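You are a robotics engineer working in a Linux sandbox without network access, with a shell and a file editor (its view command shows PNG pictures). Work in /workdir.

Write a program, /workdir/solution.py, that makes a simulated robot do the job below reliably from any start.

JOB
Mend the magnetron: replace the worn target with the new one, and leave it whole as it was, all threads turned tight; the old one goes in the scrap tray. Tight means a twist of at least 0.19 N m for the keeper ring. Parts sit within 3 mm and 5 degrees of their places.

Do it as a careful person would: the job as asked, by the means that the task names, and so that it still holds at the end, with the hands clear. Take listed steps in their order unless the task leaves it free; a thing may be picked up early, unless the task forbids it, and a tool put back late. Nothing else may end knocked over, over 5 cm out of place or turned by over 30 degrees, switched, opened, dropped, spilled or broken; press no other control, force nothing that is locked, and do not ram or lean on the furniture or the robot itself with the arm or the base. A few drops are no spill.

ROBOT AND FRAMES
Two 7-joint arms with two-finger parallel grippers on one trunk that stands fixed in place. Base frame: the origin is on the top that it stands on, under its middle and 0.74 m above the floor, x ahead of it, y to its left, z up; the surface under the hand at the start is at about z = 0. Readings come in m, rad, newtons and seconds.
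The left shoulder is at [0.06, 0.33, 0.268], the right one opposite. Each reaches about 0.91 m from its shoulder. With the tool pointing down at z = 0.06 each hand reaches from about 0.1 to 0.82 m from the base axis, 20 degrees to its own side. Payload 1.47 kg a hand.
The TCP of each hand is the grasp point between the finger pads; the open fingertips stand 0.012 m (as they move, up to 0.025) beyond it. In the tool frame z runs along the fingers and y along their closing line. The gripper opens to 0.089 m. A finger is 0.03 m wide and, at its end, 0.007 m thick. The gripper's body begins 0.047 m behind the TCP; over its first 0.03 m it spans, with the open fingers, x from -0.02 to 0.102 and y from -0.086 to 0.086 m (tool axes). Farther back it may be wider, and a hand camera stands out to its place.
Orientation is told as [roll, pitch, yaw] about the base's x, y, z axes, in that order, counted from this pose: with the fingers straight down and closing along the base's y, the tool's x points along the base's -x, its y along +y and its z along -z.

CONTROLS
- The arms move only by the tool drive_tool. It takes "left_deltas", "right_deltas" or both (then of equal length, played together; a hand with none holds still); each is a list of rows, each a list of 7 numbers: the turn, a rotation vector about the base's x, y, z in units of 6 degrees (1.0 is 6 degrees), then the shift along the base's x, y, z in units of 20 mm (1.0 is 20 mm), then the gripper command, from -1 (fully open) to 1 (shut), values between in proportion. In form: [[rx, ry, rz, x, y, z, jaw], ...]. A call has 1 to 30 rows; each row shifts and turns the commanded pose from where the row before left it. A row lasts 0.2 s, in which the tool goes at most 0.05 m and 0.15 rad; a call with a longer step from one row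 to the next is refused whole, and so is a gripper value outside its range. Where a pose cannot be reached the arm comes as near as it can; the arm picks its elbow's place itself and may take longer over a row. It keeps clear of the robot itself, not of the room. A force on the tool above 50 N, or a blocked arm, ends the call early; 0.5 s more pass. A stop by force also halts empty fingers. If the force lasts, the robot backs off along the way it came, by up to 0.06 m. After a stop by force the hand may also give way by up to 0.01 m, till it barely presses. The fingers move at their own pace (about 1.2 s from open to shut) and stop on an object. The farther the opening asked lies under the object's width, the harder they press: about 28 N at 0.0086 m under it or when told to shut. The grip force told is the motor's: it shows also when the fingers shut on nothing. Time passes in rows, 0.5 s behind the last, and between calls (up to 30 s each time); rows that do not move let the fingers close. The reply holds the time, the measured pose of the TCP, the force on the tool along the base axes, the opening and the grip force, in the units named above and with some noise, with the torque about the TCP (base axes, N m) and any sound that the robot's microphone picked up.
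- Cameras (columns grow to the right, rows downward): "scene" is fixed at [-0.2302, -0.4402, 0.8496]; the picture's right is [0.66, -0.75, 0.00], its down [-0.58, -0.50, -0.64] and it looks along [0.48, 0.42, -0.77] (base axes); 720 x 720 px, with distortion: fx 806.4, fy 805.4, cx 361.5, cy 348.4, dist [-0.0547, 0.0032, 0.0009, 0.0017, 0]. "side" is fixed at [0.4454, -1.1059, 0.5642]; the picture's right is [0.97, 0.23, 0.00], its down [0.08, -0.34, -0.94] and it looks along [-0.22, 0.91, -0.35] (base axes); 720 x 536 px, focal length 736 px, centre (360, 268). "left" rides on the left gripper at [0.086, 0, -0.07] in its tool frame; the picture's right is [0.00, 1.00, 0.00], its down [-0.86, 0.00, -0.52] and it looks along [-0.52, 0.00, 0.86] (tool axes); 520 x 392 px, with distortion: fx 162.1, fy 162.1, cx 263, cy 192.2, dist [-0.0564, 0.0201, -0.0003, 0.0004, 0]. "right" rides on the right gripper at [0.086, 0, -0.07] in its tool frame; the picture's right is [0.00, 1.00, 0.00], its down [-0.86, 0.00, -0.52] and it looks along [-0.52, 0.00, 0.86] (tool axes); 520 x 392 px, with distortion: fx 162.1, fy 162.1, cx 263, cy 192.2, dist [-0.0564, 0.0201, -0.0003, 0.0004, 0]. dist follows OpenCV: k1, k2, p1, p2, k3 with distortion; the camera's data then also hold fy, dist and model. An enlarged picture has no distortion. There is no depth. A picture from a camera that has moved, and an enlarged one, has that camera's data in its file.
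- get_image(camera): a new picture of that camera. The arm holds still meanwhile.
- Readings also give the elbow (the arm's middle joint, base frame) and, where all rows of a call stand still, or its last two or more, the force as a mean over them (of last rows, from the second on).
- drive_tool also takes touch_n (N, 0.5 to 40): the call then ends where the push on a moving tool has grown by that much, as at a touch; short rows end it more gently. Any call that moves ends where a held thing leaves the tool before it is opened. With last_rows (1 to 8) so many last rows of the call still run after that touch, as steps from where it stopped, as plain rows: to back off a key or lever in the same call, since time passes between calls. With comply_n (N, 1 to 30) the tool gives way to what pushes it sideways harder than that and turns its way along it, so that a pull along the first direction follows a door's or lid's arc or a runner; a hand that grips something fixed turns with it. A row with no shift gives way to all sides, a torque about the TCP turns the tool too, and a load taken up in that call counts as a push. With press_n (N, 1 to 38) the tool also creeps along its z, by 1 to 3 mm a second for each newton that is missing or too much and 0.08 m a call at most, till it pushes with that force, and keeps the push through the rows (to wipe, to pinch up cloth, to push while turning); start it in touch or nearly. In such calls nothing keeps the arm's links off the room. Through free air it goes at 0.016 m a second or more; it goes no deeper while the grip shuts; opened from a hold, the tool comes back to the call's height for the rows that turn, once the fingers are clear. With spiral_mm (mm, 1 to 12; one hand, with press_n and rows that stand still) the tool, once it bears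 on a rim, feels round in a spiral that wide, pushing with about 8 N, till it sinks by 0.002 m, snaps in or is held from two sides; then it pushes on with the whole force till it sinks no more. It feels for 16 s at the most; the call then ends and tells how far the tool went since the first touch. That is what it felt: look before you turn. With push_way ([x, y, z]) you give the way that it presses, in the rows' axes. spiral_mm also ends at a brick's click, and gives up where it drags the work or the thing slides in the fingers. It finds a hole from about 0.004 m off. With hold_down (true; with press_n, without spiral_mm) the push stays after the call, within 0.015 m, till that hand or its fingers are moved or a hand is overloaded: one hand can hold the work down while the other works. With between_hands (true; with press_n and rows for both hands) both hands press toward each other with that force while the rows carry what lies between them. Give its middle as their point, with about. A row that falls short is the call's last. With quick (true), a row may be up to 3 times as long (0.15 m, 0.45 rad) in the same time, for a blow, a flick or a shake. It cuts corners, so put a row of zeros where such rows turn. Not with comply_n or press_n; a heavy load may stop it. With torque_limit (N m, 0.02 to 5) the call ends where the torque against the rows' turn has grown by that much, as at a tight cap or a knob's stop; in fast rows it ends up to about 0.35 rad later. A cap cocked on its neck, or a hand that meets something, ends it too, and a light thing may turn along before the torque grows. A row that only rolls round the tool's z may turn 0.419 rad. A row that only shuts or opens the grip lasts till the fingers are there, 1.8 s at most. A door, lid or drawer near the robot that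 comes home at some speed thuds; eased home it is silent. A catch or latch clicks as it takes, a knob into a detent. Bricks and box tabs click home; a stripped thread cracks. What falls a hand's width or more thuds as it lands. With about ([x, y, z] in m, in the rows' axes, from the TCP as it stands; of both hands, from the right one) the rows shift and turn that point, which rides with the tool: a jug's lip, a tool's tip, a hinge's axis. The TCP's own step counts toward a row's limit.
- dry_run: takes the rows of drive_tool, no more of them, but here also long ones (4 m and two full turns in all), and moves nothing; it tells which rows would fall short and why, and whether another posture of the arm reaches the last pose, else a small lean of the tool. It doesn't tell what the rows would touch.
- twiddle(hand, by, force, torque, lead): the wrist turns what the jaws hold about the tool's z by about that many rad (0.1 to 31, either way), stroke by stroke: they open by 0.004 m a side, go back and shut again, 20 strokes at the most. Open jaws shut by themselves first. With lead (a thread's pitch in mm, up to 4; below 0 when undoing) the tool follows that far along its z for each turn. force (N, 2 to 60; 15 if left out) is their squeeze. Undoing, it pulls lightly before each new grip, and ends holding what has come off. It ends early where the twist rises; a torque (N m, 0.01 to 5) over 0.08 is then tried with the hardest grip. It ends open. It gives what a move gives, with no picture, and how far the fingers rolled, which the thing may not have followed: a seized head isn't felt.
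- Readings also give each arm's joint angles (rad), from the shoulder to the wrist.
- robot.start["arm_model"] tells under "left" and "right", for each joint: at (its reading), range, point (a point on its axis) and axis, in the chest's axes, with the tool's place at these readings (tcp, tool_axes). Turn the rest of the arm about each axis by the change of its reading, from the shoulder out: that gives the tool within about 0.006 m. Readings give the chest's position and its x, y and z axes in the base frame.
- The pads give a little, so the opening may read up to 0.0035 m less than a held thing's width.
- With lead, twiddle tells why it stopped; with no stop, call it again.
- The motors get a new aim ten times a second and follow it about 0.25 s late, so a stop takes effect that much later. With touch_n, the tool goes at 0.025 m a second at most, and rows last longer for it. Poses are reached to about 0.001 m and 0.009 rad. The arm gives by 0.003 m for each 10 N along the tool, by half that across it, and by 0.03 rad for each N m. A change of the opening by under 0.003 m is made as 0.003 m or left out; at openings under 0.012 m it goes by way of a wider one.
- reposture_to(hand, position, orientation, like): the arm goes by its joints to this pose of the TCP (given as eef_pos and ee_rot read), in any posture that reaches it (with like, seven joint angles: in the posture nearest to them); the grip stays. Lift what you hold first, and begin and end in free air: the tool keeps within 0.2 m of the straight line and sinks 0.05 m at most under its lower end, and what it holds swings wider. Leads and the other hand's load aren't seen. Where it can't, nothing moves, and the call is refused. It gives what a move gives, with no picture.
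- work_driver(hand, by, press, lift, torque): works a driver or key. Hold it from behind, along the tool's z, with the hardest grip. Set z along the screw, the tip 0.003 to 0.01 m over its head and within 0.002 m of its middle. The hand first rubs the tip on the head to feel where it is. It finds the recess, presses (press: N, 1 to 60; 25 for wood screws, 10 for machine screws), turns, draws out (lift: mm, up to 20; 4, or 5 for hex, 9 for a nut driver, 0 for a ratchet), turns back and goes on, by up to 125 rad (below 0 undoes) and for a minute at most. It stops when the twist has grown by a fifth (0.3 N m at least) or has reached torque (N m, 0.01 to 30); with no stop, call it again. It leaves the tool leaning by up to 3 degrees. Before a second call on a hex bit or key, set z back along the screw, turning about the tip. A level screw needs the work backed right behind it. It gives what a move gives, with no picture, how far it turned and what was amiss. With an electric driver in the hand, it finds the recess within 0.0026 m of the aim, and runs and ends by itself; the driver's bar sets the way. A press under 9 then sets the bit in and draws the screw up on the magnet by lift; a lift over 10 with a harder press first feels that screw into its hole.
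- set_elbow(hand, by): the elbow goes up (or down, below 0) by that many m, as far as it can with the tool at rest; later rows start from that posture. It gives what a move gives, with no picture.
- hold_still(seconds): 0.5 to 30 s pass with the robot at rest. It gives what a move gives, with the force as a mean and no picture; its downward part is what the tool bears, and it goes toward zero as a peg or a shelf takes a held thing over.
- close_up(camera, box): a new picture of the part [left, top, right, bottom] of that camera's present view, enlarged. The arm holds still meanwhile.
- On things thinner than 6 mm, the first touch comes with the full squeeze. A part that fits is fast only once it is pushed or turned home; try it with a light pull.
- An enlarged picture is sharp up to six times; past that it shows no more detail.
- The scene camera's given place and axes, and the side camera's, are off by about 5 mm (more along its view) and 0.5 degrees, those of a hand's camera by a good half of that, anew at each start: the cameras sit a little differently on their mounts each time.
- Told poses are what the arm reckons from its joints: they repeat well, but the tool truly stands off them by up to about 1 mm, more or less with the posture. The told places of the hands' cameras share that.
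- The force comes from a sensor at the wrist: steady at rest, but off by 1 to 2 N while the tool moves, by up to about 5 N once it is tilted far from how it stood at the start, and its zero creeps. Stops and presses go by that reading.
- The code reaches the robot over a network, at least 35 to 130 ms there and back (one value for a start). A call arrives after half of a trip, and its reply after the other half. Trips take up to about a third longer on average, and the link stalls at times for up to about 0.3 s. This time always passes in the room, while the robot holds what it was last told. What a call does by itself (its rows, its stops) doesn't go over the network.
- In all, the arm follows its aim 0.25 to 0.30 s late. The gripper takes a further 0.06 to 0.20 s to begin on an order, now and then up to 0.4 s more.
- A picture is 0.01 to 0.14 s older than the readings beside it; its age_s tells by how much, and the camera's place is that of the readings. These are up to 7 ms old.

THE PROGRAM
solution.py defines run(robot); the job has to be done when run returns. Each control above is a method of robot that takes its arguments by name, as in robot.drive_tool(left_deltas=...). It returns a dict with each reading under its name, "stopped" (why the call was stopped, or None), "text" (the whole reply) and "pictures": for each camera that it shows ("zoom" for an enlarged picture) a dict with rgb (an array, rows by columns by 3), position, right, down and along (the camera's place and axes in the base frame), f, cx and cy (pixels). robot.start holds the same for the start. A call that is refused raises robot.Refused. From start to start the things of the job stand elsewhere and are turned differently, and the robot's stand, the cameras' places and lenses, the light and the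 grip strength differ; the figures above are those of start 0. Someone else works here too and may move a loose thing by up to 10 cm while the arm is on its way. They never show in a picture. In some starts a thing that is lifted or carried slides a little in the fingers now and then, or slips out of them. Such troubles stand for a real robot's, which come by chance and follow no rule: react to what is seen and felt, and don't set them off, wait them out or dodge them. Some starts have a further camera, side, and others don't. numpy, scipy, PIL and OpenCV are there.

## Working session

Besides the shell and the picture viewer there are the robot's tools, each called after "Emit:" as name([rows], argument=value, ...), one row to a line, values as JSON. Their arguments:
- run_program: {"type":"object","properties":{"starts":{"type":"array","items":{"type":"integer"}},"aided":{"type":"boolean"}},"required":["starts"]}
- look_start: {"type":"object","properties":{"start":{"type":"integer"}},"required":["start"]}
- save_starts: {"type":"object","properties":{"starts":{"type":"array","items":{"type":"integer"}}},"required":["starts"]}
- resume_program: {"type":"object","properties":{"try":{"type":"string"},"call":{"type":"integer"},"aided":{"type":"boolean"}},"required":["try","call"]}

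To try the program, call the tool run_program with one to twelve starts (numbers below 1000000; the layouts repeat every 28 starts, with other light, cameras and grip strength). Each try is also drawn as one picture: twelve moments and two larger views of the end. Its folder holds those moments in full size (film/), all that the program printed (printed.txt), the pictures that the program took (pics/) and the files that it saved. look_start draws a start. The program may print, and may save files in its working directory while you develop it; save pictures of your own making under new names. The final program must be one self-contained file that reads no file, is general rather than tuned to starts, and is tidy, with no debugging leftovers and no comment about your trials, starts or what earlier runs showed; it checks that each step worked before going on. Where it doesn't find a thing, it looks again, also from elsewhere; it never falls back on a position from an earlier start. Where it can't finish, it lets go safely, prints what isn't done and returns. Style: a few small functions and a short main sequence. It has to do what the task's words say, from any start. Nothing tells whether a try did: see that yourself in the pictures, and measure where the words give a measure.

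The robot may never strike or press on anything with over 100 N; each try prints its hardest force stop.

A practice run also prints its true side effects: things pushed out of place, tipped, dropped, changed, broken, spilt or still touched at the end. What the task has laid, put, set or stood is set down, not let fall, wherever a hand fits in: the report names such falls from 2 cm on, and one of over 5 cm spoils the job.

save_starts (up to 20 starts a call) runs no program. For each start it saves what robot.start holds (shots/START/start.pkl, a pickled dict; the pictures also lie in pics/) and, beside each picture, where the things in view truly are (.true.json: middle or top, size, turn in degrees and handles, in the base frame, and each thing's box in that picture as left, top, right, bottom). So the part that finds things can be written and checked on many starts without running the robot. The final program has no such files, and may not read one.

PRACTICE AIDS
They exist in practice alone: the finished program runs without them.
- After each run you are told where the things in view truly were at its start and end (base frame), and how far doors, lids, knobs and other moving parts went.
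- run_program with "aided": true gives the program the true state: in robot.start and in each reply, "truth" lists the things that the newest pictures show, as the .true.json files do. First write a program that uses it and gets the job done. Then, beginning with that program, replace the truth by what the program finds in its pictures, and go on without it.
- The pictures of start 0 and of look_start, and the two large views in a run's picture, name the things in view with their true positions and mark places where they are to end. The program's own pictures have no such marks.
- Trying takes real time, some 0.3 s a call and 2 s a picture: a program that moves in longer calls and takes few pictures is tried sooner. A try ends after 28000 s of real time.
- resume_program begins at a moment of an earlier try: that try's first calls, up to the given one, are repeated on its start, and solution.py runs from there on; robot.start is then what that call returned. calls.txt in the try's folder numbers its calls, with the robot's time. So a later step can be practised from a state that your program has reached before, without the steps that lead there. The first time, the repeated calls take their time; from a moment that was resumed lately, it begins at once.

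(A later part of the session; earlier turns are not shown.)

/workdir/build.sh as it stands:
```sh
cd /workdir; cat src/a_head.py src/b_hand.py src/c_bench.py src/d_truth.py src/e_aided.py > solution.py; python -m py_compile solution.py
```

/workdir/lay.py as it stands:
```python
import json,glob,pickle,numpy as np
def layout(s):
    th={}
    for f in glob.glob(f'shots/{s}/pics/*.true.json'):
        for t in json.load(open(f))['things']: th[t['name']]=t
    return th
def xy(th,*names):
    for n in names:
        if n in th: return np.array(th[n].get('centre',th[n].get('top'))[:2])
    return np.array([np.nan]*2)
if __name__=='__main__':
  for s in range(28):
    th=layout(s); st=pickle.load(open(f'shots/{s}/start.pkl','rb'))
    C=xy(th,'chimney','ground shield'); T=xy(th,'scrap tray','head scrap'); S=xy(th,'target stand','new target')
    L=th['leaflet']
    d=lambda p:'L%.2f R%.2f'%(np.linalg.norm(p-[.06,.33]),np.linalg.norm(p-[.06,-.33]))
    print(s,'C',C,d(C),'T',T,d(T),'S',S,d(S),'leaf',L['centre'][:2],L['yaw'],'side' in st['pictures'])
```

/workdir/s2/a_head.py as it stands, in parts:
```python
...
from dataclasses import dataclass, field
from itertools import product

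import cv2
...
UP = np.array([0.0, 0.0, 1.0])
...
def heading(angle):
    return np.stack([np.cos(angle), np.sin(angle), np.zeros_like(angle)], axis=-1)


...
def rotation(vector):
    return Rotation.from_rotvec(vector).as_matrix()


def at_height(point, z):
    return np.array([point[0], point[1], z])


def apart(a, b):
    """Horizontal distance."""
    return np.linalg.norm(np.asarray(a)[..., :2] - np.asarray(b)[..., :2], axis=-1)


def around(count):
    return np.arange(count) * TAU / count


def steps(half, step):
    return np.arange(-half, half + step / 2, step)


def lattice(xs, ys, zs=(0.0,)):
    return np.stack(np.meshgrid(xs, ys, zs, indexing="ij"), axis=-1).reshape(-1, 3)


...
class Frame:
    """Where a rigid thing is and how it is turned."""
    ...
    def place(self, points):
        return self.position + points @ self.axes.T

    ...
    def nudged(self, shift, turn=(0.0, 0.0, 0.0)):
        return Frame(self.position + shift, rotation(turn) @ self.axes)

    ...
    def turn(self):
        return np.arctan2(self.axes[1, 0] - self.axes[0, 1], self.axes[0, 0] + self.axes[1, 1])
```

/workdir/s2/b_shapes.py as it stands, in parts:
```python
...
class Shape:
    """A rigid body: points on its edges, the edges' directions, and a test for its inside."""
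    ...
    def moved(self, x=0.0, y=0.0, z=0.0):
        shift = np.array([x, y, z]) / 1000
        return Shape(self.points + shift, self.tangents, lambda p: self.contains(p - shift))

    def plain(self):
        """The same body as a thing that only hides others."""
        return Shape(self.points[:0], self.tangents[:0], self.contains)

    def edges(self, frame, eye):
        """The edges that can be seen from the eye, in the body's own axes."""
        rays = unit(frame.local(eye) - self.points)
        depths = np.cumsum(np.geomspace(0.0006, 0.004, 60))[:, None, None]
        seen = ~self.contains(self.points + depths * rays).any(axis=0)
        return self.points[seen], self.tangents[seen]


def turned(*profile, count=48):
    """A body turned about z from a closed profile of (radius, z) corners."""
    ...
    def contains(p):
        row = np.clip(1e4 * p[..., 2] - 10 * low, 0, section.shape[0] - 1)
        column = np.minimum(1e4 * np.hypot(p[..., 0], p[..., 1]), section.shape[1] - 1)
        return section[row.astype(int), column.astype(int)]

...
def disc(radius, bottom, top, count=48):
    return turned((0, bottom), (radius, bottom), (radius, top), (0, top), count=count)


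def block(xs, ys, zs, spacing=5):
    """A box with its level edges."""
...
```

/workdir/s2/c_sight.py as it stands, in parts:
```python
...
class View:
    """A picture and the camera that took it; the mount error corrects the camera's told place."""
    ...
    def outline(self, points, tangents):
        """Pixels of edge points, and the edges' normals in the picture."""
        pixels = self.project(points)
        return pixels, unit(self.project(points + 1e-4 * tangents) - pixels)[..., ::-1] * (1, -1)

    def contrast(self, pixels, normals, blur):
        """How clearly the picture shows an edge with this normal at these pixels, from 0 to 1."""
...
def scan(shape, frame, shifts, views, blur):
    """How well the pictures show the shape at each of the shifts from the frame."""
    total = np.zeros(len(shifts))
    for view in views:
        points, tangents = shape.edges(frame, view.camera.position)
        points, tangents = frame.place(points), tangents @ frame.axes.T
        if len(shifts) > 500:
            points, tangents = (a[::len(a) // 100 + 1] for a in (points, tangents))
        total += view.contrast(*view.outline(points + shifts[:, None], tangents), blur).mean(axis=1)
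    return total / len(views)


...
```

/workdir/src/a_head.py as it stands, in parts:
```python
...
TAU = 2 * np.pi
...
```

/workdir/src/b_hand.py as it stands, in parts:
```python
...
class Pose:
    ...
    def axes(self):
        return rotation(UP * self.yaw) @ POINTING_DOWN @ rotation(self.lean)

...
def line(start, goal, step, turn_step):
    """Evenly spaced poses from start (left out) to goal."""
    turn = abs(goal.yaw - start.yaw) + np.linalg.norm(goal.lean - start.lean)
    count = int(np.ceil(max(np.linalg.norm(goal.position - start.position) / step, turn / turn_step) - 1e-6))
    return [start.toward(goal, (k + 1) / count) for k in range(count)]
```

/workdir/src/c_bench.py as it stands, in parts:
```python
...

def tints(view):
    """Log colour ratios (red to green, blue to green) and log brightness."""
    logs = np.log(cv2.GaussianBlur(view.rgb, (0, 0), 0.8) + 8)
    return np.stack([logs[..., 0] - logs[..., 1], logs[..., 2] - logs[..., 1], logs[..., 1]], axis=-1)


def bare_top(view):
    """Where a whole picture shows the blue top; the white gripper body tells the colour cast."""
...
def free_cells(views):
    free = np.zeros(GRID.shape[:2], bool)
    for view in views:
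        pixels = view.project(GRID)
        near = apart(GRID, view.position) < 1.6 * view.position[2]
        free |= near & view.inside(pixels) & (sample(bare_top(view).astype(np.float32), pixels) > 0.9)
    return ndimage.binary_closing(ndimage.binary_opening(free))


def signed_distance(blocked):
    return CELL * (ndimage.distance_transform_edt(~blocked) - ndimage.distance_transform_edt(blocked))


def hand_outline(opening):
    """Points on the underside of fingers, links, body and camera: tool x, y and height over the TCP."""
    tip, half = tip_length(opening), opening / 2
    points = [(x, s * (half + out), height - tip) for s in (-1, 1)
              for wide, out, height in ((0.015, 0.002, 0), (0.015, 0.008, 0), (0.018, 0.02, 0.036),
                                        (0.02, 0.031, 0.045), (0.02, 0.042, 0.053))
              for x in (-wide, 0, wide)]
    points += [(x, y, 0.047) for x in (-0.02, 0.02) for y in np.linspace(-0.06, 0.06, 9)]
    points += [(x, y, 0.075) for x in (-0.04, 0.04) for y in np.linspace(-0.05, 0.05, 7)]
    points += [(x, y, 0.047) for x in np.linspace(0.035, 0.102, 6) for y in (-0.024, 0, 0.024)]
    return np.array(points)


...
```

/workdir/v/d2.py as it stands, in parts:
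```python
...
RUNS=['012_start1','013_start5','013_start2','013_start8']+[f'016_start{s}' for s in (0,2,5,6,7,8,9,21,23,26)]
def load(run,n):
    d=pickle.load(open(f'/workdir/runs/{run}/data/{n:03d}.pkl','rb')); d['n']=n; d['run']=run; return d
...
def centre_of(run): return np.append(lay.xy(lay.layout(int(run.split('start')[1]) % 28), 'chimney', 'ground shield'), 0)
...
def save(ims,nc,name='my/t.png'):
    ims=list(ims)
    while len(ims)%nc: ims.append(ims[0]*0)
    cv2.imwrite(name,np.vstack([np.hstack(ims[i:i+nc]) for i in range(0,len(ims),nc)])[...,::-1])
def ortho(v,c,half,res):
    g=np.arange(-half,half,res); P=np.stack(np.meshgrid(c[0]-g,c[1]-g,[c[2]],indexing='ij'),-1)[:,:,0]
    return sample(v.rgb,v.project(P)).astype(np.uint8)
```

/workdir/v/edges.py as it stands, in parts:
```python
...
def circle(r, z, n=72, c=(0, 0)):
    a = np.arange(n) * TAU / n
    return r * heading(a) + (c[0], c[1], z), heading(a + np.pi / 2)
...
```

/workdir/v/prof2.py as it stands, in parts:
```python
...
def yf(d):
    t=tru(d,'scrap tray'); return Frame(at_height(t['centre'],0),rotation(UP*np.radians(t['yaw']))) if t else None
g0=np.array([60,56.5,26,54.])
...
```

```bash
cd /workdir && grep -v "^   " runs/016_start9/printed.txt | head -150; grep -n -i "short of seat" runs/016_start*/printed.txt | awk '{print $1,$4,$5,$6,$7,$8}' | head -70
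```

```text
== survey (pic 1)
== calibrate (pic 5)
stance shutter [0.26  0.064 0.144] 3.14 lean 0 0.23 0.012
== before grasp shutter (pic 8)
truth shutter [0.26   0.0645 0.101 ] 90 tilt 0 off [0.  0.5 0. ] True
== gripped shutter (pic 9)
truth shutter [0.26   0.0645 0.101 ] 90 tilt 0 off [0. 0. 0.] True
== lifted shutter (pic 10)
truth shutter [0.26   0.0645 0.127 ] 90 tilt 0 off [ 0.1 -0.6  0.2] True
parking shutter [ 0.34 -0.07  0.  ] 0.21540659228537953
stance shutter [ 0.34  -0.07   0.043] 3.4 lean 0.0 0.01 0.083
stance shutter [ 0.348 -0.099  0.043] 3.4 lean 0.0 0.07 0.112
== over spot shutter (pic 11)
truth shutter [ 0.3475 -0.0991  0.06  ] 105 tilt 0 off [-0.4  0.7 -0.2] True
== set down shutter (pic 12)
truth shutter [ 0.3475 -0.1001  0.    ] 105 tilt 0 off [ 0.2 -0.7  0. ] True
stance chimney [0.26  0.13  0.104] 2.07 lean 0 0.0 0.034
== before grasp chimney (pic 13)
truth chimney [0.26  0.13  0.075] 90 tilt 0 off [0. 0. 0.] True
== gripped chimney (pic 14)
truth chimney [0.26  0.13  0.075] 90 tilt 0 off [0. 0. 0.] True
== lifted chimney (pic 15)
truth chimney [0.26  0.13  0.091] 90 tilt 0 off [ 0.  -0.4  0. ] True
parking chimney [0.13  0.075 0.   ] 0.246420907221078
stance chimney [0.13  0.075 0.029] 1.55 lean 0.0 0.03 0.016
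== over spot chimney (pic 16)
truth chimney [0.13  0.075 0.06 ] 60 tilt 1 off [0.3 0.5 0.1] True
== set down chimney (pic 17)
truth chimney [0.13  0.075 0.   ] 60 tilt 0 off [0.  0.3 0. ] True
stance ground shield [0.26  0.13  0.079] 2.07 lean 0 0.06 0.014
== before grasp ground shield (pic 18)
truth ground shield [0.26  0.13  0.032] 90 tilt 0 off [0. 0. 0.] True
== gripped ground shield (pic 19)
truth ground shield [0.26  0.13  0.032] 90 tilt 0 off [ 0.  0. -0.] True
== lifted ground shield (pic 20)
truth ground shield [0.259 0.13  0.083] 90 tilt 0 off [-0.6 -0.4 -0. ] True
parking ground shield [ 0.21 -0.11  0.  ] 0.24911469294466432
stance ground shield [ 0.21  -0.11   0.047] 2.07 lean 0.0 0.0 0.053
== over spot ground shield (pic 21)
truth ground shield [ 0.209 -0.11   0.06 ] 90 tilt 0 off [0.2 0.6 0.1] True
== set down ground shield (pic 22)
truth ground shield [ 0.209 -0.11   0.   ] 90 tilt 0 off [-0.3 -0.4  0. ] True
stance keeper ring [0.26 0.13 0.08] 0.87 lean 0 0.01 0.015
== before grasp keeper ring (pic 23)
truth keeper ring [0.26   0.13   0.0545] 90 tilt 0 off [ 0.   0.  -0.5] True
== gripped keeper ring (pic 24)
truth keeper ring [0.26   0.13   0.0545] 90 tilt 0 off [0. 0. 0.] True
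STROKES 10
== gripped keeper ring (pic 25)
truth keeper ring [0.26   0.13   0.0605] 110 tilt 0 off [ 0.7 -0.9  1.3] True
== lifted keeper ring (pic 26)
truth keeper ring [0.259  0.13   0.0805] 110 tilt 0 off [-0.8 -0.2 -0.8] True
parking keeper ring [0.38  0.405 0.   ] 0.3000416637735507
stance keeper ring [0.38  0.405 0.025] 2.07 lean 0.0 0.0 0.168
== over spot keeper ring (pic 27)
truth keeper ring [0.38   0.405  0.0605] 69 tilt 0 off [ 0.9 -0.3  0.8] True
== set down keeper ring (pic 28)
truth keeper ring [0.38   0.405  0.0005] 69 tilt 0 off [-0.2  0.5  0.5] True
stance worn target [0.26  0.13  0.087] 2.07 lean 0 0.0 0.022
== before grasp worn target (pic 29)
truth worn target [0.26 0.13 0.06] 90 tilt 0 off [0. 0. 0.] True
== gripped worn target (pic 30)
truth worn target [0.26 0.13 0.06] 90 tilt 0 off [0. 0. 0.] True
== lifted worn target (pic 31)
truth worn target [0.26  0.13  0.071] 90 tilt 0 off [0.1 0.4 0.1] True
stance worn target [0.28  0.33  0.031] 2.07 lean 0.0 0.0 0.04
== over spot worn target (pic 32)
truth worn target [0.28  0.33  0.065] 90 tilt 0 off [ 0.5 -0.4  0.5] True
== set down worn target (pic 33)
truth worn target [0.28  0.33  0.004] 90 tilt 0 off [-0.3  0.4  0. ] True
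stance new target [ 0.132 -0.033  0.052] 2.33 lean 0 0.01 0.016
== before grasp new target (pic 34)
truth new target [ 0.132 -0.033  0.026] 95 tilt 0 off [0. 0. 0.] True
== gripped new target (pic 35)
truth new target [ 0.131 -0.033  0.026] 95 tilt 0 off [-1.  0. -0.] True
== lifted new target (pic 36)
truth new target [ 0.131 -0.033  0.037] 95 tilt 0 off [-0.2 -0.6  0.4] True
== over seat new target (pic 37)
truth new target [0.261 0.13  0.069] 80 tilt 0 off [ 0.8 -0.1 -0.5] True
== seat new target (pic 38)
short of seat 0.1 [-0.2 -0.6 -0.1]
== touched down new target (pic 39)
truth new target [0.26  0.13  0.061] 80 tilt 0 off [0.3 0.1 0.9] True
== fitted new target (pic 40)
truth new target [0.26 0.13 0.06] 80 tilt 0 off [0. 0. 0.] True
stance keeper ring [0.38  0.405 0.026] 2.07 lean 0 0.0 0.042
== before grasp keeper ring (pic 41)
truth keeper ring [0.38   0.405  0.0005] 69 tilt 0 off [0. 0. 0.] True
== gripped keeper ring (pic 42)
truth keeper ring [0.38   0.405  0.0005] 69 tilt 0 off [ 0.  0. -0.] True
== lifted keeper ring (pic 43)
truth keeper ring [0.38   0.405  0.0205] 69 tilt 0 off [ 0.6  0.3 -0.1] True
== over seat keeper ring (pic 44)
truth keeper ring [0.259  0.129  0.0745] 95 tilt 0 off [-0.5 -0.7 -0.1] True
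== seat keeper ring (pic 45)
short of seat 3.2 [0.4 0.5 0.1]
== touched down keeper ring (pic 46)
truth keeper ring [0.26   0.13   0.0575] 95 tilt 0 off [-0.1  0.  -0.8] True
torque [-0.02 -0.01  0.35]
torque [-0.02 -0.04  0.34]
torque [-0.05 -0.01  0.56]
torque [-0.03  0.01  0.53]
torque [ 0.   -0.01  0.51]
torque [-0.05 -0.03  0.45]
torque [-0.06 -0.05  0.39]
torque [ 0.01 -0.02  0.3 ]
torque [-0.02 -0.05  0.24]
torque [0.   0.01 0.38]
torque [-0.05  0.03  0.48]
torque [ 0.03 -0.06  0.52]
STROKES 10
== fitted keeper ring (pic 47)
truth keeper ring [0.26   0.13   0.0545] 94 tilt 0 off [ 0.   0.  -0.5] True
stance ground shield [ 0.209 -0.11   0.047] 2.07 lean 0 0.0 0.053
== before grasp ground shield (pic 48)
truth ground shield [ 0.209 -0.11   0.   ] 90 tilt 0 off [0. 0. 0.] True
== gripped ground shield (pic 49)
truth ground shield [ 0.209 -0.11   0.   ] 90 tilt 0 off [0. 0. 0.] True
== lifted ground shield (pic 50)
truth ground shield [ 0.209 -0.111  0.048] 90 tilt 0 off [ 0.2 -1.  -0.5] True
== over seat ground shield (pic 51)
truth ground shield [0.26  0.131 0.08 ] 90 tilt 0 off [0.1 1.1 0.9] True
== seat ground shield (pic 52)
short of seat 2.0 [-0.2  0.1 -0.8]
== touched down ground shield (pic 53)
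truth ground shield [0.26  0.13  0.033] 90 tilt 0 off [-0.1 -0.2 -1. ] True
== before push ground shield (pic 54)
truth ground shield [0.26  0.13  0.033] 90 tilt 0 off [0. 0. 1.] True
== fitted ground shield (pic 55)
truth ground shield [0.26  0.13  0.032] 88 tilt 0 off [0. 0. 0.] True
stance chimney [0.13  0.075 0.029] 1.55 lean 0 0.0 0.016
== before grasp chimney (pic 56)
truth chimney [0.13  0.075 0.   ] 60 tilt 0 off [0. 0. 0.] True
== gripped chimney (pic 57)
truth chimney [0.13  0.075 0.   ] 60 tilt 0 off [ 0.  0. -0.] True
== lifted chimney (pic 58)
truth chimney [0.13  0.074 0.016] 60 tilt 0 off [ 0.  -0.3  0.2] True
== over seat chimney (pic 59)
truth chimney [0.26 0.13 0.09] 90 tilt 0 off [ 0.2 -0.3  0.2] True
== seat chimney (pic 60)
short of seat 0.5 [-0.4 -0.1 -0.2]
== touched down chimney (pic 61)
truth chimney [0.26  0.13  0.075] 90 tilt 0 off [-0.5  0.3 -0.5] True
== fitted chimney (pic 62)
truth chimney [0.26  0.13  0.075] 90 tilt 0 off [0. 0. 0.] True
stance shutter [ 0.347 -0.1    0.043] 3.4 lean 0 0.06 0.113
== before grasp shutter (pic 63)
truth shutter [ 0.3475 -0.1001  0.    ] 105 tilt 0 off [0. 0. 0.] True
== gripped shutter (pic 64)
truth shutter [ 0.3475 -0.1001  0.    ] 105 tilt 0 off [0. 0. 0.] True
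runs/016_start0/printed.txt:256:short 0.8 [ 0.2 0.2 -0.1]
runs/016_start0/printed.txt:286:short 2.8 [0.4 0. 0.4] 
runs/016_start0/printed.txt:375:short 1.6 [ 0.4 0.3 -1.9]
runs/016_start0/printed.txt:417:short 0.6 [0.5 0.2 0.4] 
runs/016_start0/printed.txt:446:short 1.5 [0.2 0.1 0.1] 
runs/016_start23/printed.txt:218:short 0.7 [0.1 0.6 0.3] 
runs/016_start26/printed.txt:216:short -0.0 [ 0.6 -0.1 0.6]
runs/016_start26/printed.txt:243:short 3.5 [ 0.3 -0.6 0.6]
runs/016_start26/printed.txt:333:short 1.7 [ 0.4 0.2 -1.6]
runs/016_start26/printed.txt:372:short 0.6 [ 0.6 -0.1 0.6]
runs/016_start26/printed.txt:398:short 11.1 [-1.6 1.1 0.1] 
runs/016_start7/printed.txt:252:short -0.2 [ 0. -0.1 -0.5]
runs/016_start7/printed.txt:286:short 2.2 [-0.3 -0.6 0. ]
runs/016_start7/printed.txt:383:short 2.1 [-0.5 0.1 -3. ]
runs/016_start7/printed.txt:424:short 0.2 [-0.7 0.1 -0.2] 
runs/016_start7/printed.txt:457:short 1.7 [ 0. 0.1 -0.1]
runs/016_start9/printed.txt:224:short 0.1 [-0.2 -0.6 -0.1] 
runs/016_start9/printed.txt:251:short 3.2 [0.4 0.5 0.1] 
runs/016_start9/printed.txt:341:short 2.0 [-0.2 0.1 -0.8] 
runs/016_start9/printed.txt:378:short 0.5 [-0.4 -0.1 -0.2] 
runs/016_start9/printed.txt:408:short 1.3 [-0.1 0.7 -0.2] 
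```

```bash
cd /workdir && python - <<'E'
import lay,numpy as np
for s in range(28):
    th=lay.layout(s)
    if 'wash bottle' in th: print(s,lay.xy(th,'chimney'),th['wash bottle'])
    if 'target stand' not in th: print(s,'no stand',th['new target'])
E
sed -n '/over seat shutter/,$p' runs/016_start26/printed.txt | cut -c1-220; python show.py 2>&1 | tail -3; cat show.py
```

```text
2 no stand {'name': 'new target', 'centre': [0.07, -0.175, 0.029], 'size': [0.038, 0.038, 0.006], 'yaw': -68.0, 'tilt': 0, 'foot_top_z': [0.026, 0.032]}
3 no stand {'name': 'new target', 'centre': [0.076, -0.137, 0.029], 'size': [0.038, 0.038, 0.006], 'yaw': -113.0, 'tilt': 0, 'foot_top_z': [0.026, 0.032]}
4 [ 0.21 -0.12] {'name': 'wash bottle', 'centre': [0.517, -0.686, 0.115], 'size': [0.08, 0.072, 0.23], 'yaw': 60.0, 'tilt': 0, 'foot_top_z': [0.0, 0.23], 'box': [-20, 148, -10, 159]}
6 [0.26 0.23] {'name': 'wash bottle', 'centre': [0.567, -0.336, 0.115], 'size': [0.08, 0.072, 0.23], 'yaw': 60.0, 'tilt': 0, 'foot_top_z': [0.0, 0.23], 'box': [-19, 200, -10, 211]}
6 no stand {'name': 'new target', 'centre': [0.156, 0.172, 0.029], 'size': [0.038, 0.038, 0.006], 'yaw': -115.0, 'tilt': 0, 'foot_top_z': [0.026, 0.032], 'box': [-4, -38, 53, 12]}
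7 [ 0.21 -0.12] {'name': 'wash bottle', 'centre': [0.517, -0.686, 0.115], 'size': [0.08, 0.072, 0.23], 'yaw': 60.0, 'tilt': 0, 'foot_top_z': [0.0, 0.23], 'box': [-19, 162, 47, 209]}
9 no stand {'name': 'new target', 'centre': [0.132, -0.033, 0.029], 'size': [0.038, 0.038, 0.006], 'yaw': -85.0, 'tilt': 0, 'foot_top_z': [0.026, 0.032]}
11 [ 0.21 -0.07] {'name': 'wash bottle', 'centre': [0.517, -0.636, 0.115], 'size': [0.08, 0.072, 0.23], 'yaw': 60.0, 'tilt': 0, 'foot_top_z': [0.0, 0.23]}
11 no stand {'name': 'new target', 'centre': [0.077, -0.121, 0.029], 'size': [0.038, 0.038, 0.006], 'yaw': -111.0, 'tilt': 0, 'foot_top_z': [0.026, 0.032]}
13 no stand {'name': 'new target', 'centre': [0.127, 0.042, 0.029], 'size': [0.038, 0.038, 0.006], 'yaw': -73.0, 'tilt': 0, 'foot_top_z': [0.026, 0.032]}
16 [ 0.16 -0.17] {'name': 'wash bottle', 'centre': [0.467, -0.736, 0.115], 'size': [0.08, 0.072, 0.23], 'yaw': 60.0, 'tilt': 0, 'foot_top_z': [0.0, 0.23], 'box': [-21, 133, 2, 152]}
18 [ 0.21 -0.12] {'name': 'wash bottle', 'centre': [0.517, -0.686, 0.115], 'size': [0.08, 0.072, 0.23], 'yaw': 60.0, 'tilt': 0, 'foot_top_z': [0.0, 0.23], 'box': [-20, 189, 84, 245]}
23 [ 0.21 -0.02] {'name': 'wash bottle', 'centre': [0.517, -0.586, 0.115], 'size': [0.08, 0.072, 0.23], 'yaw': 60.0, 'tilt': 0, 'foot_top_z': [0.0, 0.23], 'box': [-19, 175, 42, 218]}
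== over seat shutter (pic 66)
truth shutter [ 0.209  -0.0355  0.122 ] 90 tilt 0 off [-0.6  0.4  0.8] True
== seat shutter (pic 67)
   469.7 l p=[0.2098, -0.0362, 0.1644] r=[0.0, -0.002, -3.129] F=[0.5, 0.2, -0.1] T=[-0.04, 0.09, 0.02] w=0.022 g=27.8 
   471.8 l p=[0.2098, -0.0361, 0.1545] r=[-0.002, -0.003, -3.131] F=[-1.0, 1.2, 0.7] T=[0.03, 0.17, 0.01] w=0.022 g=27.3 touch_n=4 stopped in row 7 (left hand): the force on the tool changed by as much as was asked; the 
short of seat 11.1 [-1.6  1.1  0.1]
== touched down shutter (pic 68)
truth shutter [ 0.21   -0.0365  0.112 ] 90 tilt 1 off [ 0.3 -0.5 -0.1] True
   474.3 l p=[0.21, -0.0358, 0.1552] r=[0.005, 0.004, -3.129] F=[0.7, 0.3, 0.8] T=[-0.04, 0.1, 0.01] w=0.038 g=0.0 
   475.2 l p=[0.21, -0.0359, 0.1765] r=[0.007, 0.004, -3.129] F=[0.6, 0.1, 0.5] T=[-0.01, 0.1, 0.01] w=0.038 g=0.0 
== before push shutter (pic 69)
truth shutter [ 0.21   -0.0355  0.101 ] 90 tilt 2 off [0.  0.5 0. ] True
   476.9 l p=[0.21, -0.0359, 0.1764] r=[0.007, 0.004, -3.129] F=[0.7, 0.1, 0.5] T=[0.0, 0.11, 0.01] w=0.0 g=22.5 
   478.9 l p=[0.2101, -0.0365, 0.1568] r=[0.005, 0.003, -3.129] F=[0.5, 0.2, 1.5] T=[-0.02, 0.07, 0.01] w=0.0 g=23.4 touch_n=3.0 stopped in row 6 (left hand): the force on the tool changed by as much as was asked; the co
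   479.9 l p=[0.2103, -0.0366, 0.1567] r=[0.007, 0.002, -3.131] F=[-0.9, 0.4, 4.7] T=[-0.01, 0.15, 0.02] w=0.0 g=22.5 
   480.8 l p=[0.2103, -0.0367, 0.1566] r=[0.009, 0.003, -3.129] F=[-0.8, 1.1, 8.3] T=[0.04, 0.16, 0.02] w=0.0 g=22.0 
   481.8 l p=[0.2103, -0.0369, 0.1565] r=[0.009, 0.003, -3.129] F=[-1.8, 2.9, 12.6] T=[0.1, 0.2, 0.03] w=0.0 g=21.8 
   482.8 l p=[0.2104, -0.0373, 0.1564] r=[0.009, 0.003, -3.129] F=[-2.5, 4.2, 16.3] T=[0.14, 0.24, 0.03] w=0.0 g=22.5 
   483.8 l p=[0.21, -0.0368, 0.1554] r=[0.007, 0.002, -3.129] F=[-3.3, 6.7, 18.2] T=[0.18, 0.27, 0.02] w=0.0 g=22.4 heard: snap
   485.0 l p=[0.2106, -0.0361, 0.1555] r=[0.006, 0.002, -3.129] F=[-0.1, -0.2, 1.8] T=[-0.02, 0.13, 0.01] w=0.0 g=22.0 
   486.6 l p=[0.2107, -0.036, 0.1555] r=[0.006, 0.002, -3.129] F=[0.7, 0.1, 0.7] T=[-0.01, 0.1, 0.01] w=0.038 g=0.1 
   487.7 l p=[0.21, -0.0363, 0.1761] r=[0.007, 0.002, -3.13] F=[0.8, 0.4, 0.6] T=[-0.05, 0.12, 0.01] w=0.038 g=0.0 
== fitted shutter (pic 70)
truth shutter [ 0.21   -0.0355  0.101 ] 90 tilt 0 off [0.  0.5 0. ] True
   489.2 l p=[0.2106, -0.036, 0.2501] r=[0.007, 0.002, -3.13] F=[0.6, 0.2, 0.6] T=[-0.02, 0.09, 0.01] w=0.038 g=0.0 
== end (pic 71)
DONE
    run=glob.glob(f'runs/{sys.argv[1]}*')[0]; nc=int(sys.argv[2]); h=int(sys.argv[3]); ns=[]
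                          ~~~~~~~~^^^
IndexError: list index out of range
# python show.py run ncols height n1 n2 a-b ...
import sys,glob,pickle,numpy as np,cv2
run=glob.glob(f'runs/{sys.argv[1]}*')[0]; nc=int(sys.argv[2]); h=int(sys.argv[3]); ns=[]
for a in sys.argv[4:]:
    if '-' in a: x,y=map(int,a.split('-')); ns+=range(x,y+1)
    else: ns.append(int(a))
ims=[]
for n in ns:
    d=pickle.load(open(f'{run}/data/{n:03d}.pkl','rb')); im=np.array(d['picture']['rgb']).astype(np.uint8)
    im=cv2.resize(im,(int(520*h/392),h),interpolation=cv2.INTER_AREA if h<392 else cv2.INTER_CUBIC)
    cv2.putText(im,f"{n} {d['tag']}",(3,14),0,0.45,(255,255,0),1); ims.append(im)
while len(ims)%nc: ims.append(ims[0]*0)
cv2.imwrite('my/t.png',np.vstack([np.hstack(ims[i:i+nc]) for i in range(0,len(ims),nc)])[...,::-1])
```

```bash
cd /workdir && cat > v/bolts.py <<'E'
from d2 import *
CAL=pickle.load(open('v/cal2.pkl','rb'))
run='016_start9'; x=CAL[run]; C=centre_of(run)+x[6:9]
ims=[]
for n,z in ((6,0.021),(38,0.021),(45,0.021),(38,0.006)):
    v=View(load(run,n)['picture'],x[:6]); im=ortho(v,at_height(C,z),0.1,0.0004).copy()
    for k in range(-4,5):
        cv2.line(im,(250+k*50,0),(250+k*50,499),(255,255,0),1) if k==0 else None
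        cv2.line(im,(0,250+k*50),(499,250+k*50),(255,255,0),1) if k==0 else None
    for a in around(8)+TAU/16: cv2.circle(im,(int(250-115*np.sin(a)),int(250-115*np.cos(a))),10,(255,0,0),1)
    ims.append(im)
save(ims,4)
E
python v/bolts.py
```

```text
(no output)
```

View /workdir/my/t.png

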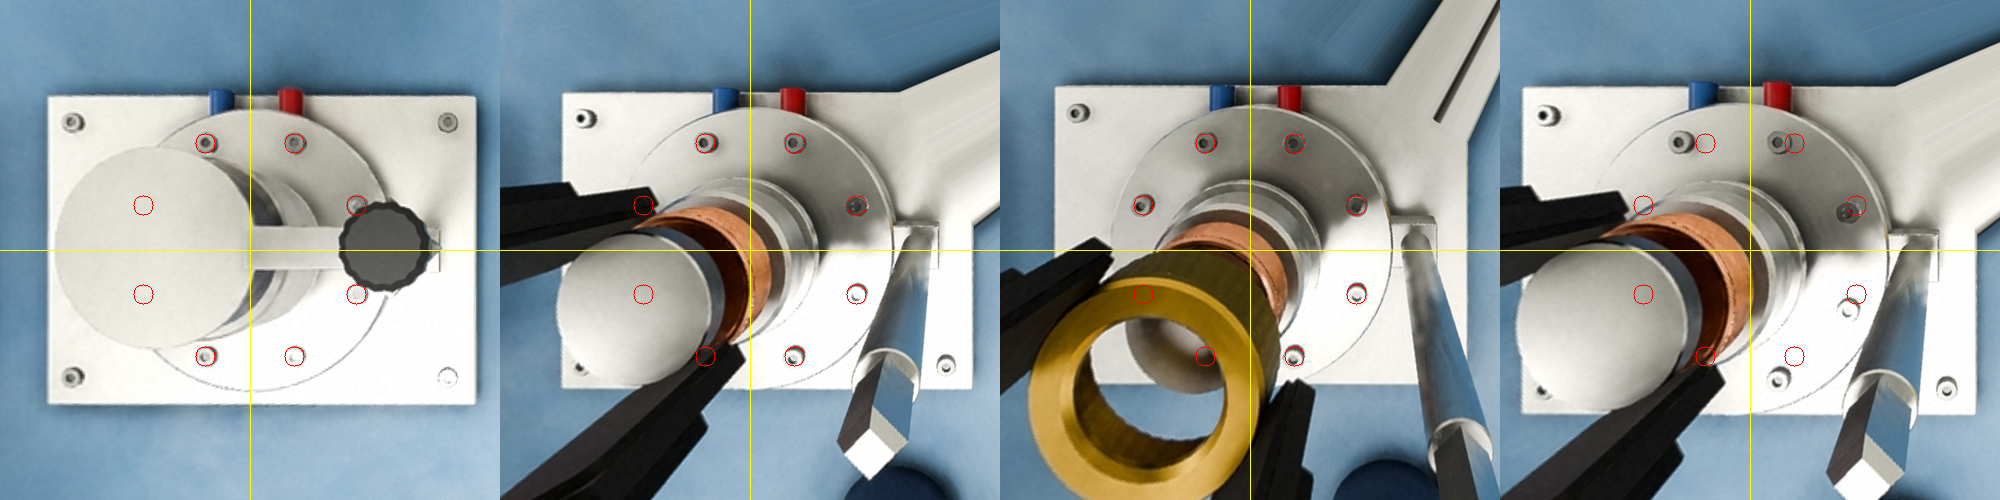

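```bash
cd /workdir && python - <<'E'
import re
s=open('s2/a_head.py').read()
s=s.replace("from itertools import product\n","from functools import cached_property\nfrom itertools import product\n")
open('s2/a_head.py','w').write(s)
s=open('s2/b_shapes.py').read()
s=s.replace('''    def edges(self, frame, eye):''','''    @cached_property
    def skin(self):
        """Points all over the surface, a millimetre apart."""
        spans = [np.arange(low + 0.0005, high, 0.001) for low, high in zip(self.points.min(0), self.points.max(0))]
        points = lattice(*spans)
        solid = self.contains(points).reshape([len(span) for span in spans])
        return points[(solid & ~ndimage.binary_erosion(solid)).ravel()]

    def edges(self, frame, eye):''')
s+='''
def tray_shape():
    """A square tray with a thin wall."""
    side = np.vstack([lattice([x], steps(42, 6), [z]) for x, z in ((59.6, 24), (58.1, 25.5), (53.5, 4), (56, 0))])
    turns = [rotation(UP * angle) for angle in around(4)]
    return Shape(np.vstack([side @ turn.T for turn in turns]) / 1000,
                 np.repeat([turn[:, 1] for turn in turns], len(side), axis=0),
                 lambda p: (np.max(abs(p[..., :2]), axis=-1) < 0.0595) & (p[..., 2] < 0.025)
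                 & ((np.max(abs(p[..., :2]), axis=-1) > 0.0565) | (p[..., 2] < 0.0038)))


POST = np.array([0.0, -0.066, 0.0])
BASE = block((-65.25, 65.25), (-90.5, 90.5), (0, 5.6)) + turned((0, 5), (56.4, 5), (56.5, 17), (0, 17))
BOLTS = [disc(4, 17, 22).moved(*46 * heading(angle)[:2]) for angle in around(8) + TAU / 16]
BOLTS += [disc(4, 5, 10).moved(x, y) for x, y in product((-54, 54), (-79, 79))]
FITTINGS = sum(BOLTS, block((50, 65), (-19, 19), (5, 17)) + block((-10, 10), (-76, -56), (5, 16)))
CATHODE = turned((0, 17), (29.5, 17), (29.5, 32), (26.4, 32), (26.4, 46), (22.2, 46), (22.2, 61.6),
                 (20.2, 61.6), (20.2, 60), (0, 60))
BARE_MAGNETRON = BASE + FITTINGS + CATHODE + disc(6.5, 5, 112).moved(y=-66)
WHOLE_MAGNETRON = (BASE + disc(28, 101.7, 103.2) + turned((0, 125), (10.45, 130.1), (0, 130.1)).moved(y=-66)
                   + (disc(29.5, 15, 75) + disc(26, 75, 99) + block((-6, 6), (-55, -28), (101, 104))
                      + (disc(11, 101, 130) + disc(6, 5, 101)).moved(y=-66)).plain())
SHUTTER = (disc(28, 0.5, 2.15).moved(x=66.3) + block((12, 41), (-6, 6), (0, 2.4), spacing=2)
           + turned((0, 20), (10.9, 28.6), (0, 30), count=32) + disc(11, 0, 29).plain())
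CHIMNEY = turned((23.05, 1.1), (24, 0), (26, 0.5), (26, 23.4), (25.6, 24.2), (24, 24.2), (23.05, 23.1))
SHIELD = turned((26.8, 1), (27.8, 0), (29.6, 0.3), (29.6, 42.4), (28.7, 43.5), (22.75, 43.5), (22.75, 49.1),
                (21.4, 50.5), (19.6, 50.3), (19.6, 40), (26.8, 40))
RING = turned((22.25, 1), (23.2, 0), (25.5, 0.3), (25.6, 13.9), (24.7, 15.15), (17.95, 15.15), (16.55, 13.5),
              (16.6, 12), (22.25, 12))
WORN_TARGET = turned((0, 0), (19.06, 0.5), (19.1, 5.95), (15.4, 6.5), (11, 2.7), (6.65, 6.5), (0, 6.5))
NEW_TARGET = disc(19.1, 0.2, 5.9)
STAND = turned((0, 0), (30.07, 0), (30.07, 5.7), (28.1, 7.85), (12.1, 7.85), (12.1, 26), (0, 26))
STAND_HEIGHT = 0.026
TRAY = tray_shape()
TRAY_FLOOR = 0.004
'''
open('s2/b_shapes.py','w').write(s)
E
cat > v/find1.py <<'E'
from d2 import *
import time
CELL = 0.005
GRID = lattice(np.arange(-0.05, 0.70, CELL), np.arange(-0.80, 0.80, CELL)).reshape(150,320,3)
src=open('src/c_bench.py').read()
exec(src[src.index('def tints'):src.index('def hand_outline')].replace('view.position','view.camera.position'))
def scores(shape, frame, shifts, views, blur):
    out=[]
    for view in views:
        mid=frame.nudged(shifts.mean(0))
        points, tangents = shape.edges(mid, view.camera.position)
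        points, tangents = frame.place(points), tangents @ frame.axes.T
        points, tangents = (a[::len(a) // 100 + 1] for a in (points, tangents))
        out.append(view.contrast(*view.outline(points + shifts[:, None], tangents), blur).mean(axis=1))
    return np.array(out)
for run in RUNS+['013_start16','016_start16']:
    V=[View(load(run,n)['picture']) for n in (1,2,3,4)]
    L=lay.layout(int(run.split('start')[1])%28)
    free=free_cells(V); inset=-signed_distance(~free)
    near=apart(GRID,np.array([0.2,0,0]))<0.55
    line=run
    for name,shape,yaws,ins,tr in (('mag',WHOLE_MAGNETRON,around(36),0.05,lay.xy(L,'chimney')),('tray',TRAY,around(36)[:9],0.045,lay.xy(L,'scrap tray','head scrap')),('new',STAND+NEW_TARGET.moved(z=26),[0],0.018,lay.xy(L,'new target'))):
        t0=time.time()
        spots=GRID[near&(inset>ins)&(inset<ins+0.04)]
        S=np.array([scores(shape,Frame(np.zeros(3),rotation(UP*y)),spots,V,1.2) for y in yaws])
        d=apart(spots,tr)
        line+=f' | {name} n={len(spots)} in={inset.ravel()[np.argmin(apart(GRID,tr))]:.3f}'
        for agg in (S.mean(1),np.sort(S,1)[:,-2:].mean(1)):
            a=agg.max(0); line+=f' {a[d<0.008].max():.2f}/{a[d>0.02].max():.2f}'
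        line+=f' {time.time()-t0:.0f}s'
    print(line,flush=True)
E
python v/find1.py
```

```text
Traceback (most recent call last):
  File "/workdir/v/find1.py", line 29, in <module>
    a=agg.max(0); line+=f' {a[d<0.008].max():.2f}/{a[d>0.02].max():.2f}'
                            ~~~~~~~~~~~~~~^^
ValueError: zero-size array to reduction operation maximum which has no identity
```

```bash
cd /workdir && sed -i 's/a\[d<0.008\].max()/a[d<0.008].max(initial=0)/; s/a\[d>0.02\].max()/a[d>0.02].max(initial=0)/' v/find1.py && python v/find1.py
```

```text
012_start1 | mag n=1616 in=0.055 0.59/0.43 0.63/0.48 6s | tray n=1876 in=0.067 0.89/0.64 0.94/0.72 1s | new n=3933 in=0.007 0.00/0.36 0.00/0.45 0s
013_start5 | mag n=1970 in=-0.005 0.00/0.29 0.00/0.40 6s | tray n=2168 in=0.060 0.54/0.39 0.80/0.62 1s | new n=4003 in=0.025 0.61/0.28 0.80/0.36 0s
013_start2 | mag n=1673 in=0.055 0.60/0.37 0.60/0.42 5s | tray n=1931 in=0.060 0.88/0.65 0.91/0.70 1s | new n=4016 in=0.025 0.45/0.36 0.63/0.42 0s
013_start8 | mag n=1795 in=0.055 0.57/0.38 0.62/0.43 5s | tray n=2048 in=0.065 0.85/0.63 0.89/0.70 1s | new n=4270 in=0.016 0.58/0.34 0.71/0.42 0s
016_start0 | mag n=1625 in=0.055 0.53/0.40 0.59/0.45 5s | tray n=1886 in=0.060 0.87/0.61 0.93/0.70 1s | new n=3945 in=0.021 0.42/0.36 0.64/0.43 0s
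016_start2 | mag n=1676 in=0.055 0.60/0.38 0.63/0.43 5s | tray n=1932 in=0.060 0.88/0.64 0.92/0.70 1s | new n=4022 in=0.025 0.44/0.37 0.61/0.42 0s
016_start5 | mag n=2004 in=0.010 0.00/0.30 0.00/0.43 6s | tray n=2210 in=0.063 0.54/0.44 0.79/0.67 1s | new n=3992 in=0.022 0.61/0.28 0.81/0.38 0s
016_start6 | mag n=2007 in=0.018 0.00/0.28 0.00/0.39 6s | tray n=2198 in=0.065 0.62/0.55 0.92/0.81 1s | new n=4082 in=0.025 0.71/0.27 0.79/0.37 0s
016_start7 | mag n=1770 in=0.060 0.45/0.39 0.56/0.43 6s | tray n=2072 in=0.060 0.87/0.67 0.93/0.77 1s | new n=4295 in=0.021 0.57/0.31 0.70/0.39 0s
016_start8 | mag n=1765 in=0.056 0.56/0.38 0.61/0.44 5s | tray n=2024 in=0.065 0.86/0.64 0.90/0.70 1s | new n=4292 in=0.022 0.58/0.34 0.77/0.42 0s
016_start9 | mag n=1280 in=0.011 0.00/0.37 0.00/0.44 4s | tray n=1481 in=0.065 0.83/0.61 0.88/0.70 1s | new n=3363 in=0.022 0.64/0.30 0.74/0.38 0s
016_start21 | mag n=1467 in=0.060 0.56/0.38 0.63/0.44 4s | tray n=1713 in=0.060 0.90/0.53 0.93/0.63 1s | new n=3739 in=0.022 0.64/0.35 0.78/0.42 0s
016_start23 | mag n=1492 in=0.055 0.53/0.39 0.58/0.42 5s | tray n=1742 in=0.060 0.89/0.62 0.94/0.67 1s | new n=3778 in=0.025 0.75/0.38 0.77/0.45 0s
016_start26 | mag n=1506 in=0.049 0.56/0.42 0.59/0.46 4s | tray n=1779 in=0.065 0.91/0.62 0.94/0.70 1s | new n=3983 in=0.025 0.59/0.35 0.65/0.43 0s
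013_start16 | mag n=2367 in=0.060 0.54/0.36 0.56/0.41 7s | tray n=2792 in=0.060 0.87/0.67 0.91/0.75 2s | new n=5573 in=0.029 0.49/0.31 0.63/0.42 0s
016_start16 | mag n=2376 in=0.060 0.54/0.33 0.56/0.42 7s | tray n=2807 in=0.060 0.88/0.67 0.91/0.75 2s | new n=5593 in=0.029 0.50/0.31 0.63/0.43 1s
```

```bash
cd /workdir && cat > v/free1.py <<'E'
from d2 import *
CELL = 0.005
GRID = lattice(np.arange(-0.05, 0.70, CELL), np.arange(-0.80, 0.80, CELL)).reshape(150,320,3)
src=open('src/c_bench.py').read()
exec(src[src.index('def tints'):src.index('def hand_outline')].replace('view.position','view.camera.position'))
ims=[]
for run in ['013_start5','016_start9','012_start1']:
    V=[View(load(run,n)['picture']) for n in (1,2,3,4)]
    for v in V:
        im=v.rgb.astype(np.uint8).copy(); m=bare_top(v).astype(np.uint8)
        im[(m-cv2.erode(m,np.ones((3,3))))>0]=(255,255,0); ims.append(im)
save(ims,4)
E
python v/free1.py
```

```text
(no output)
```

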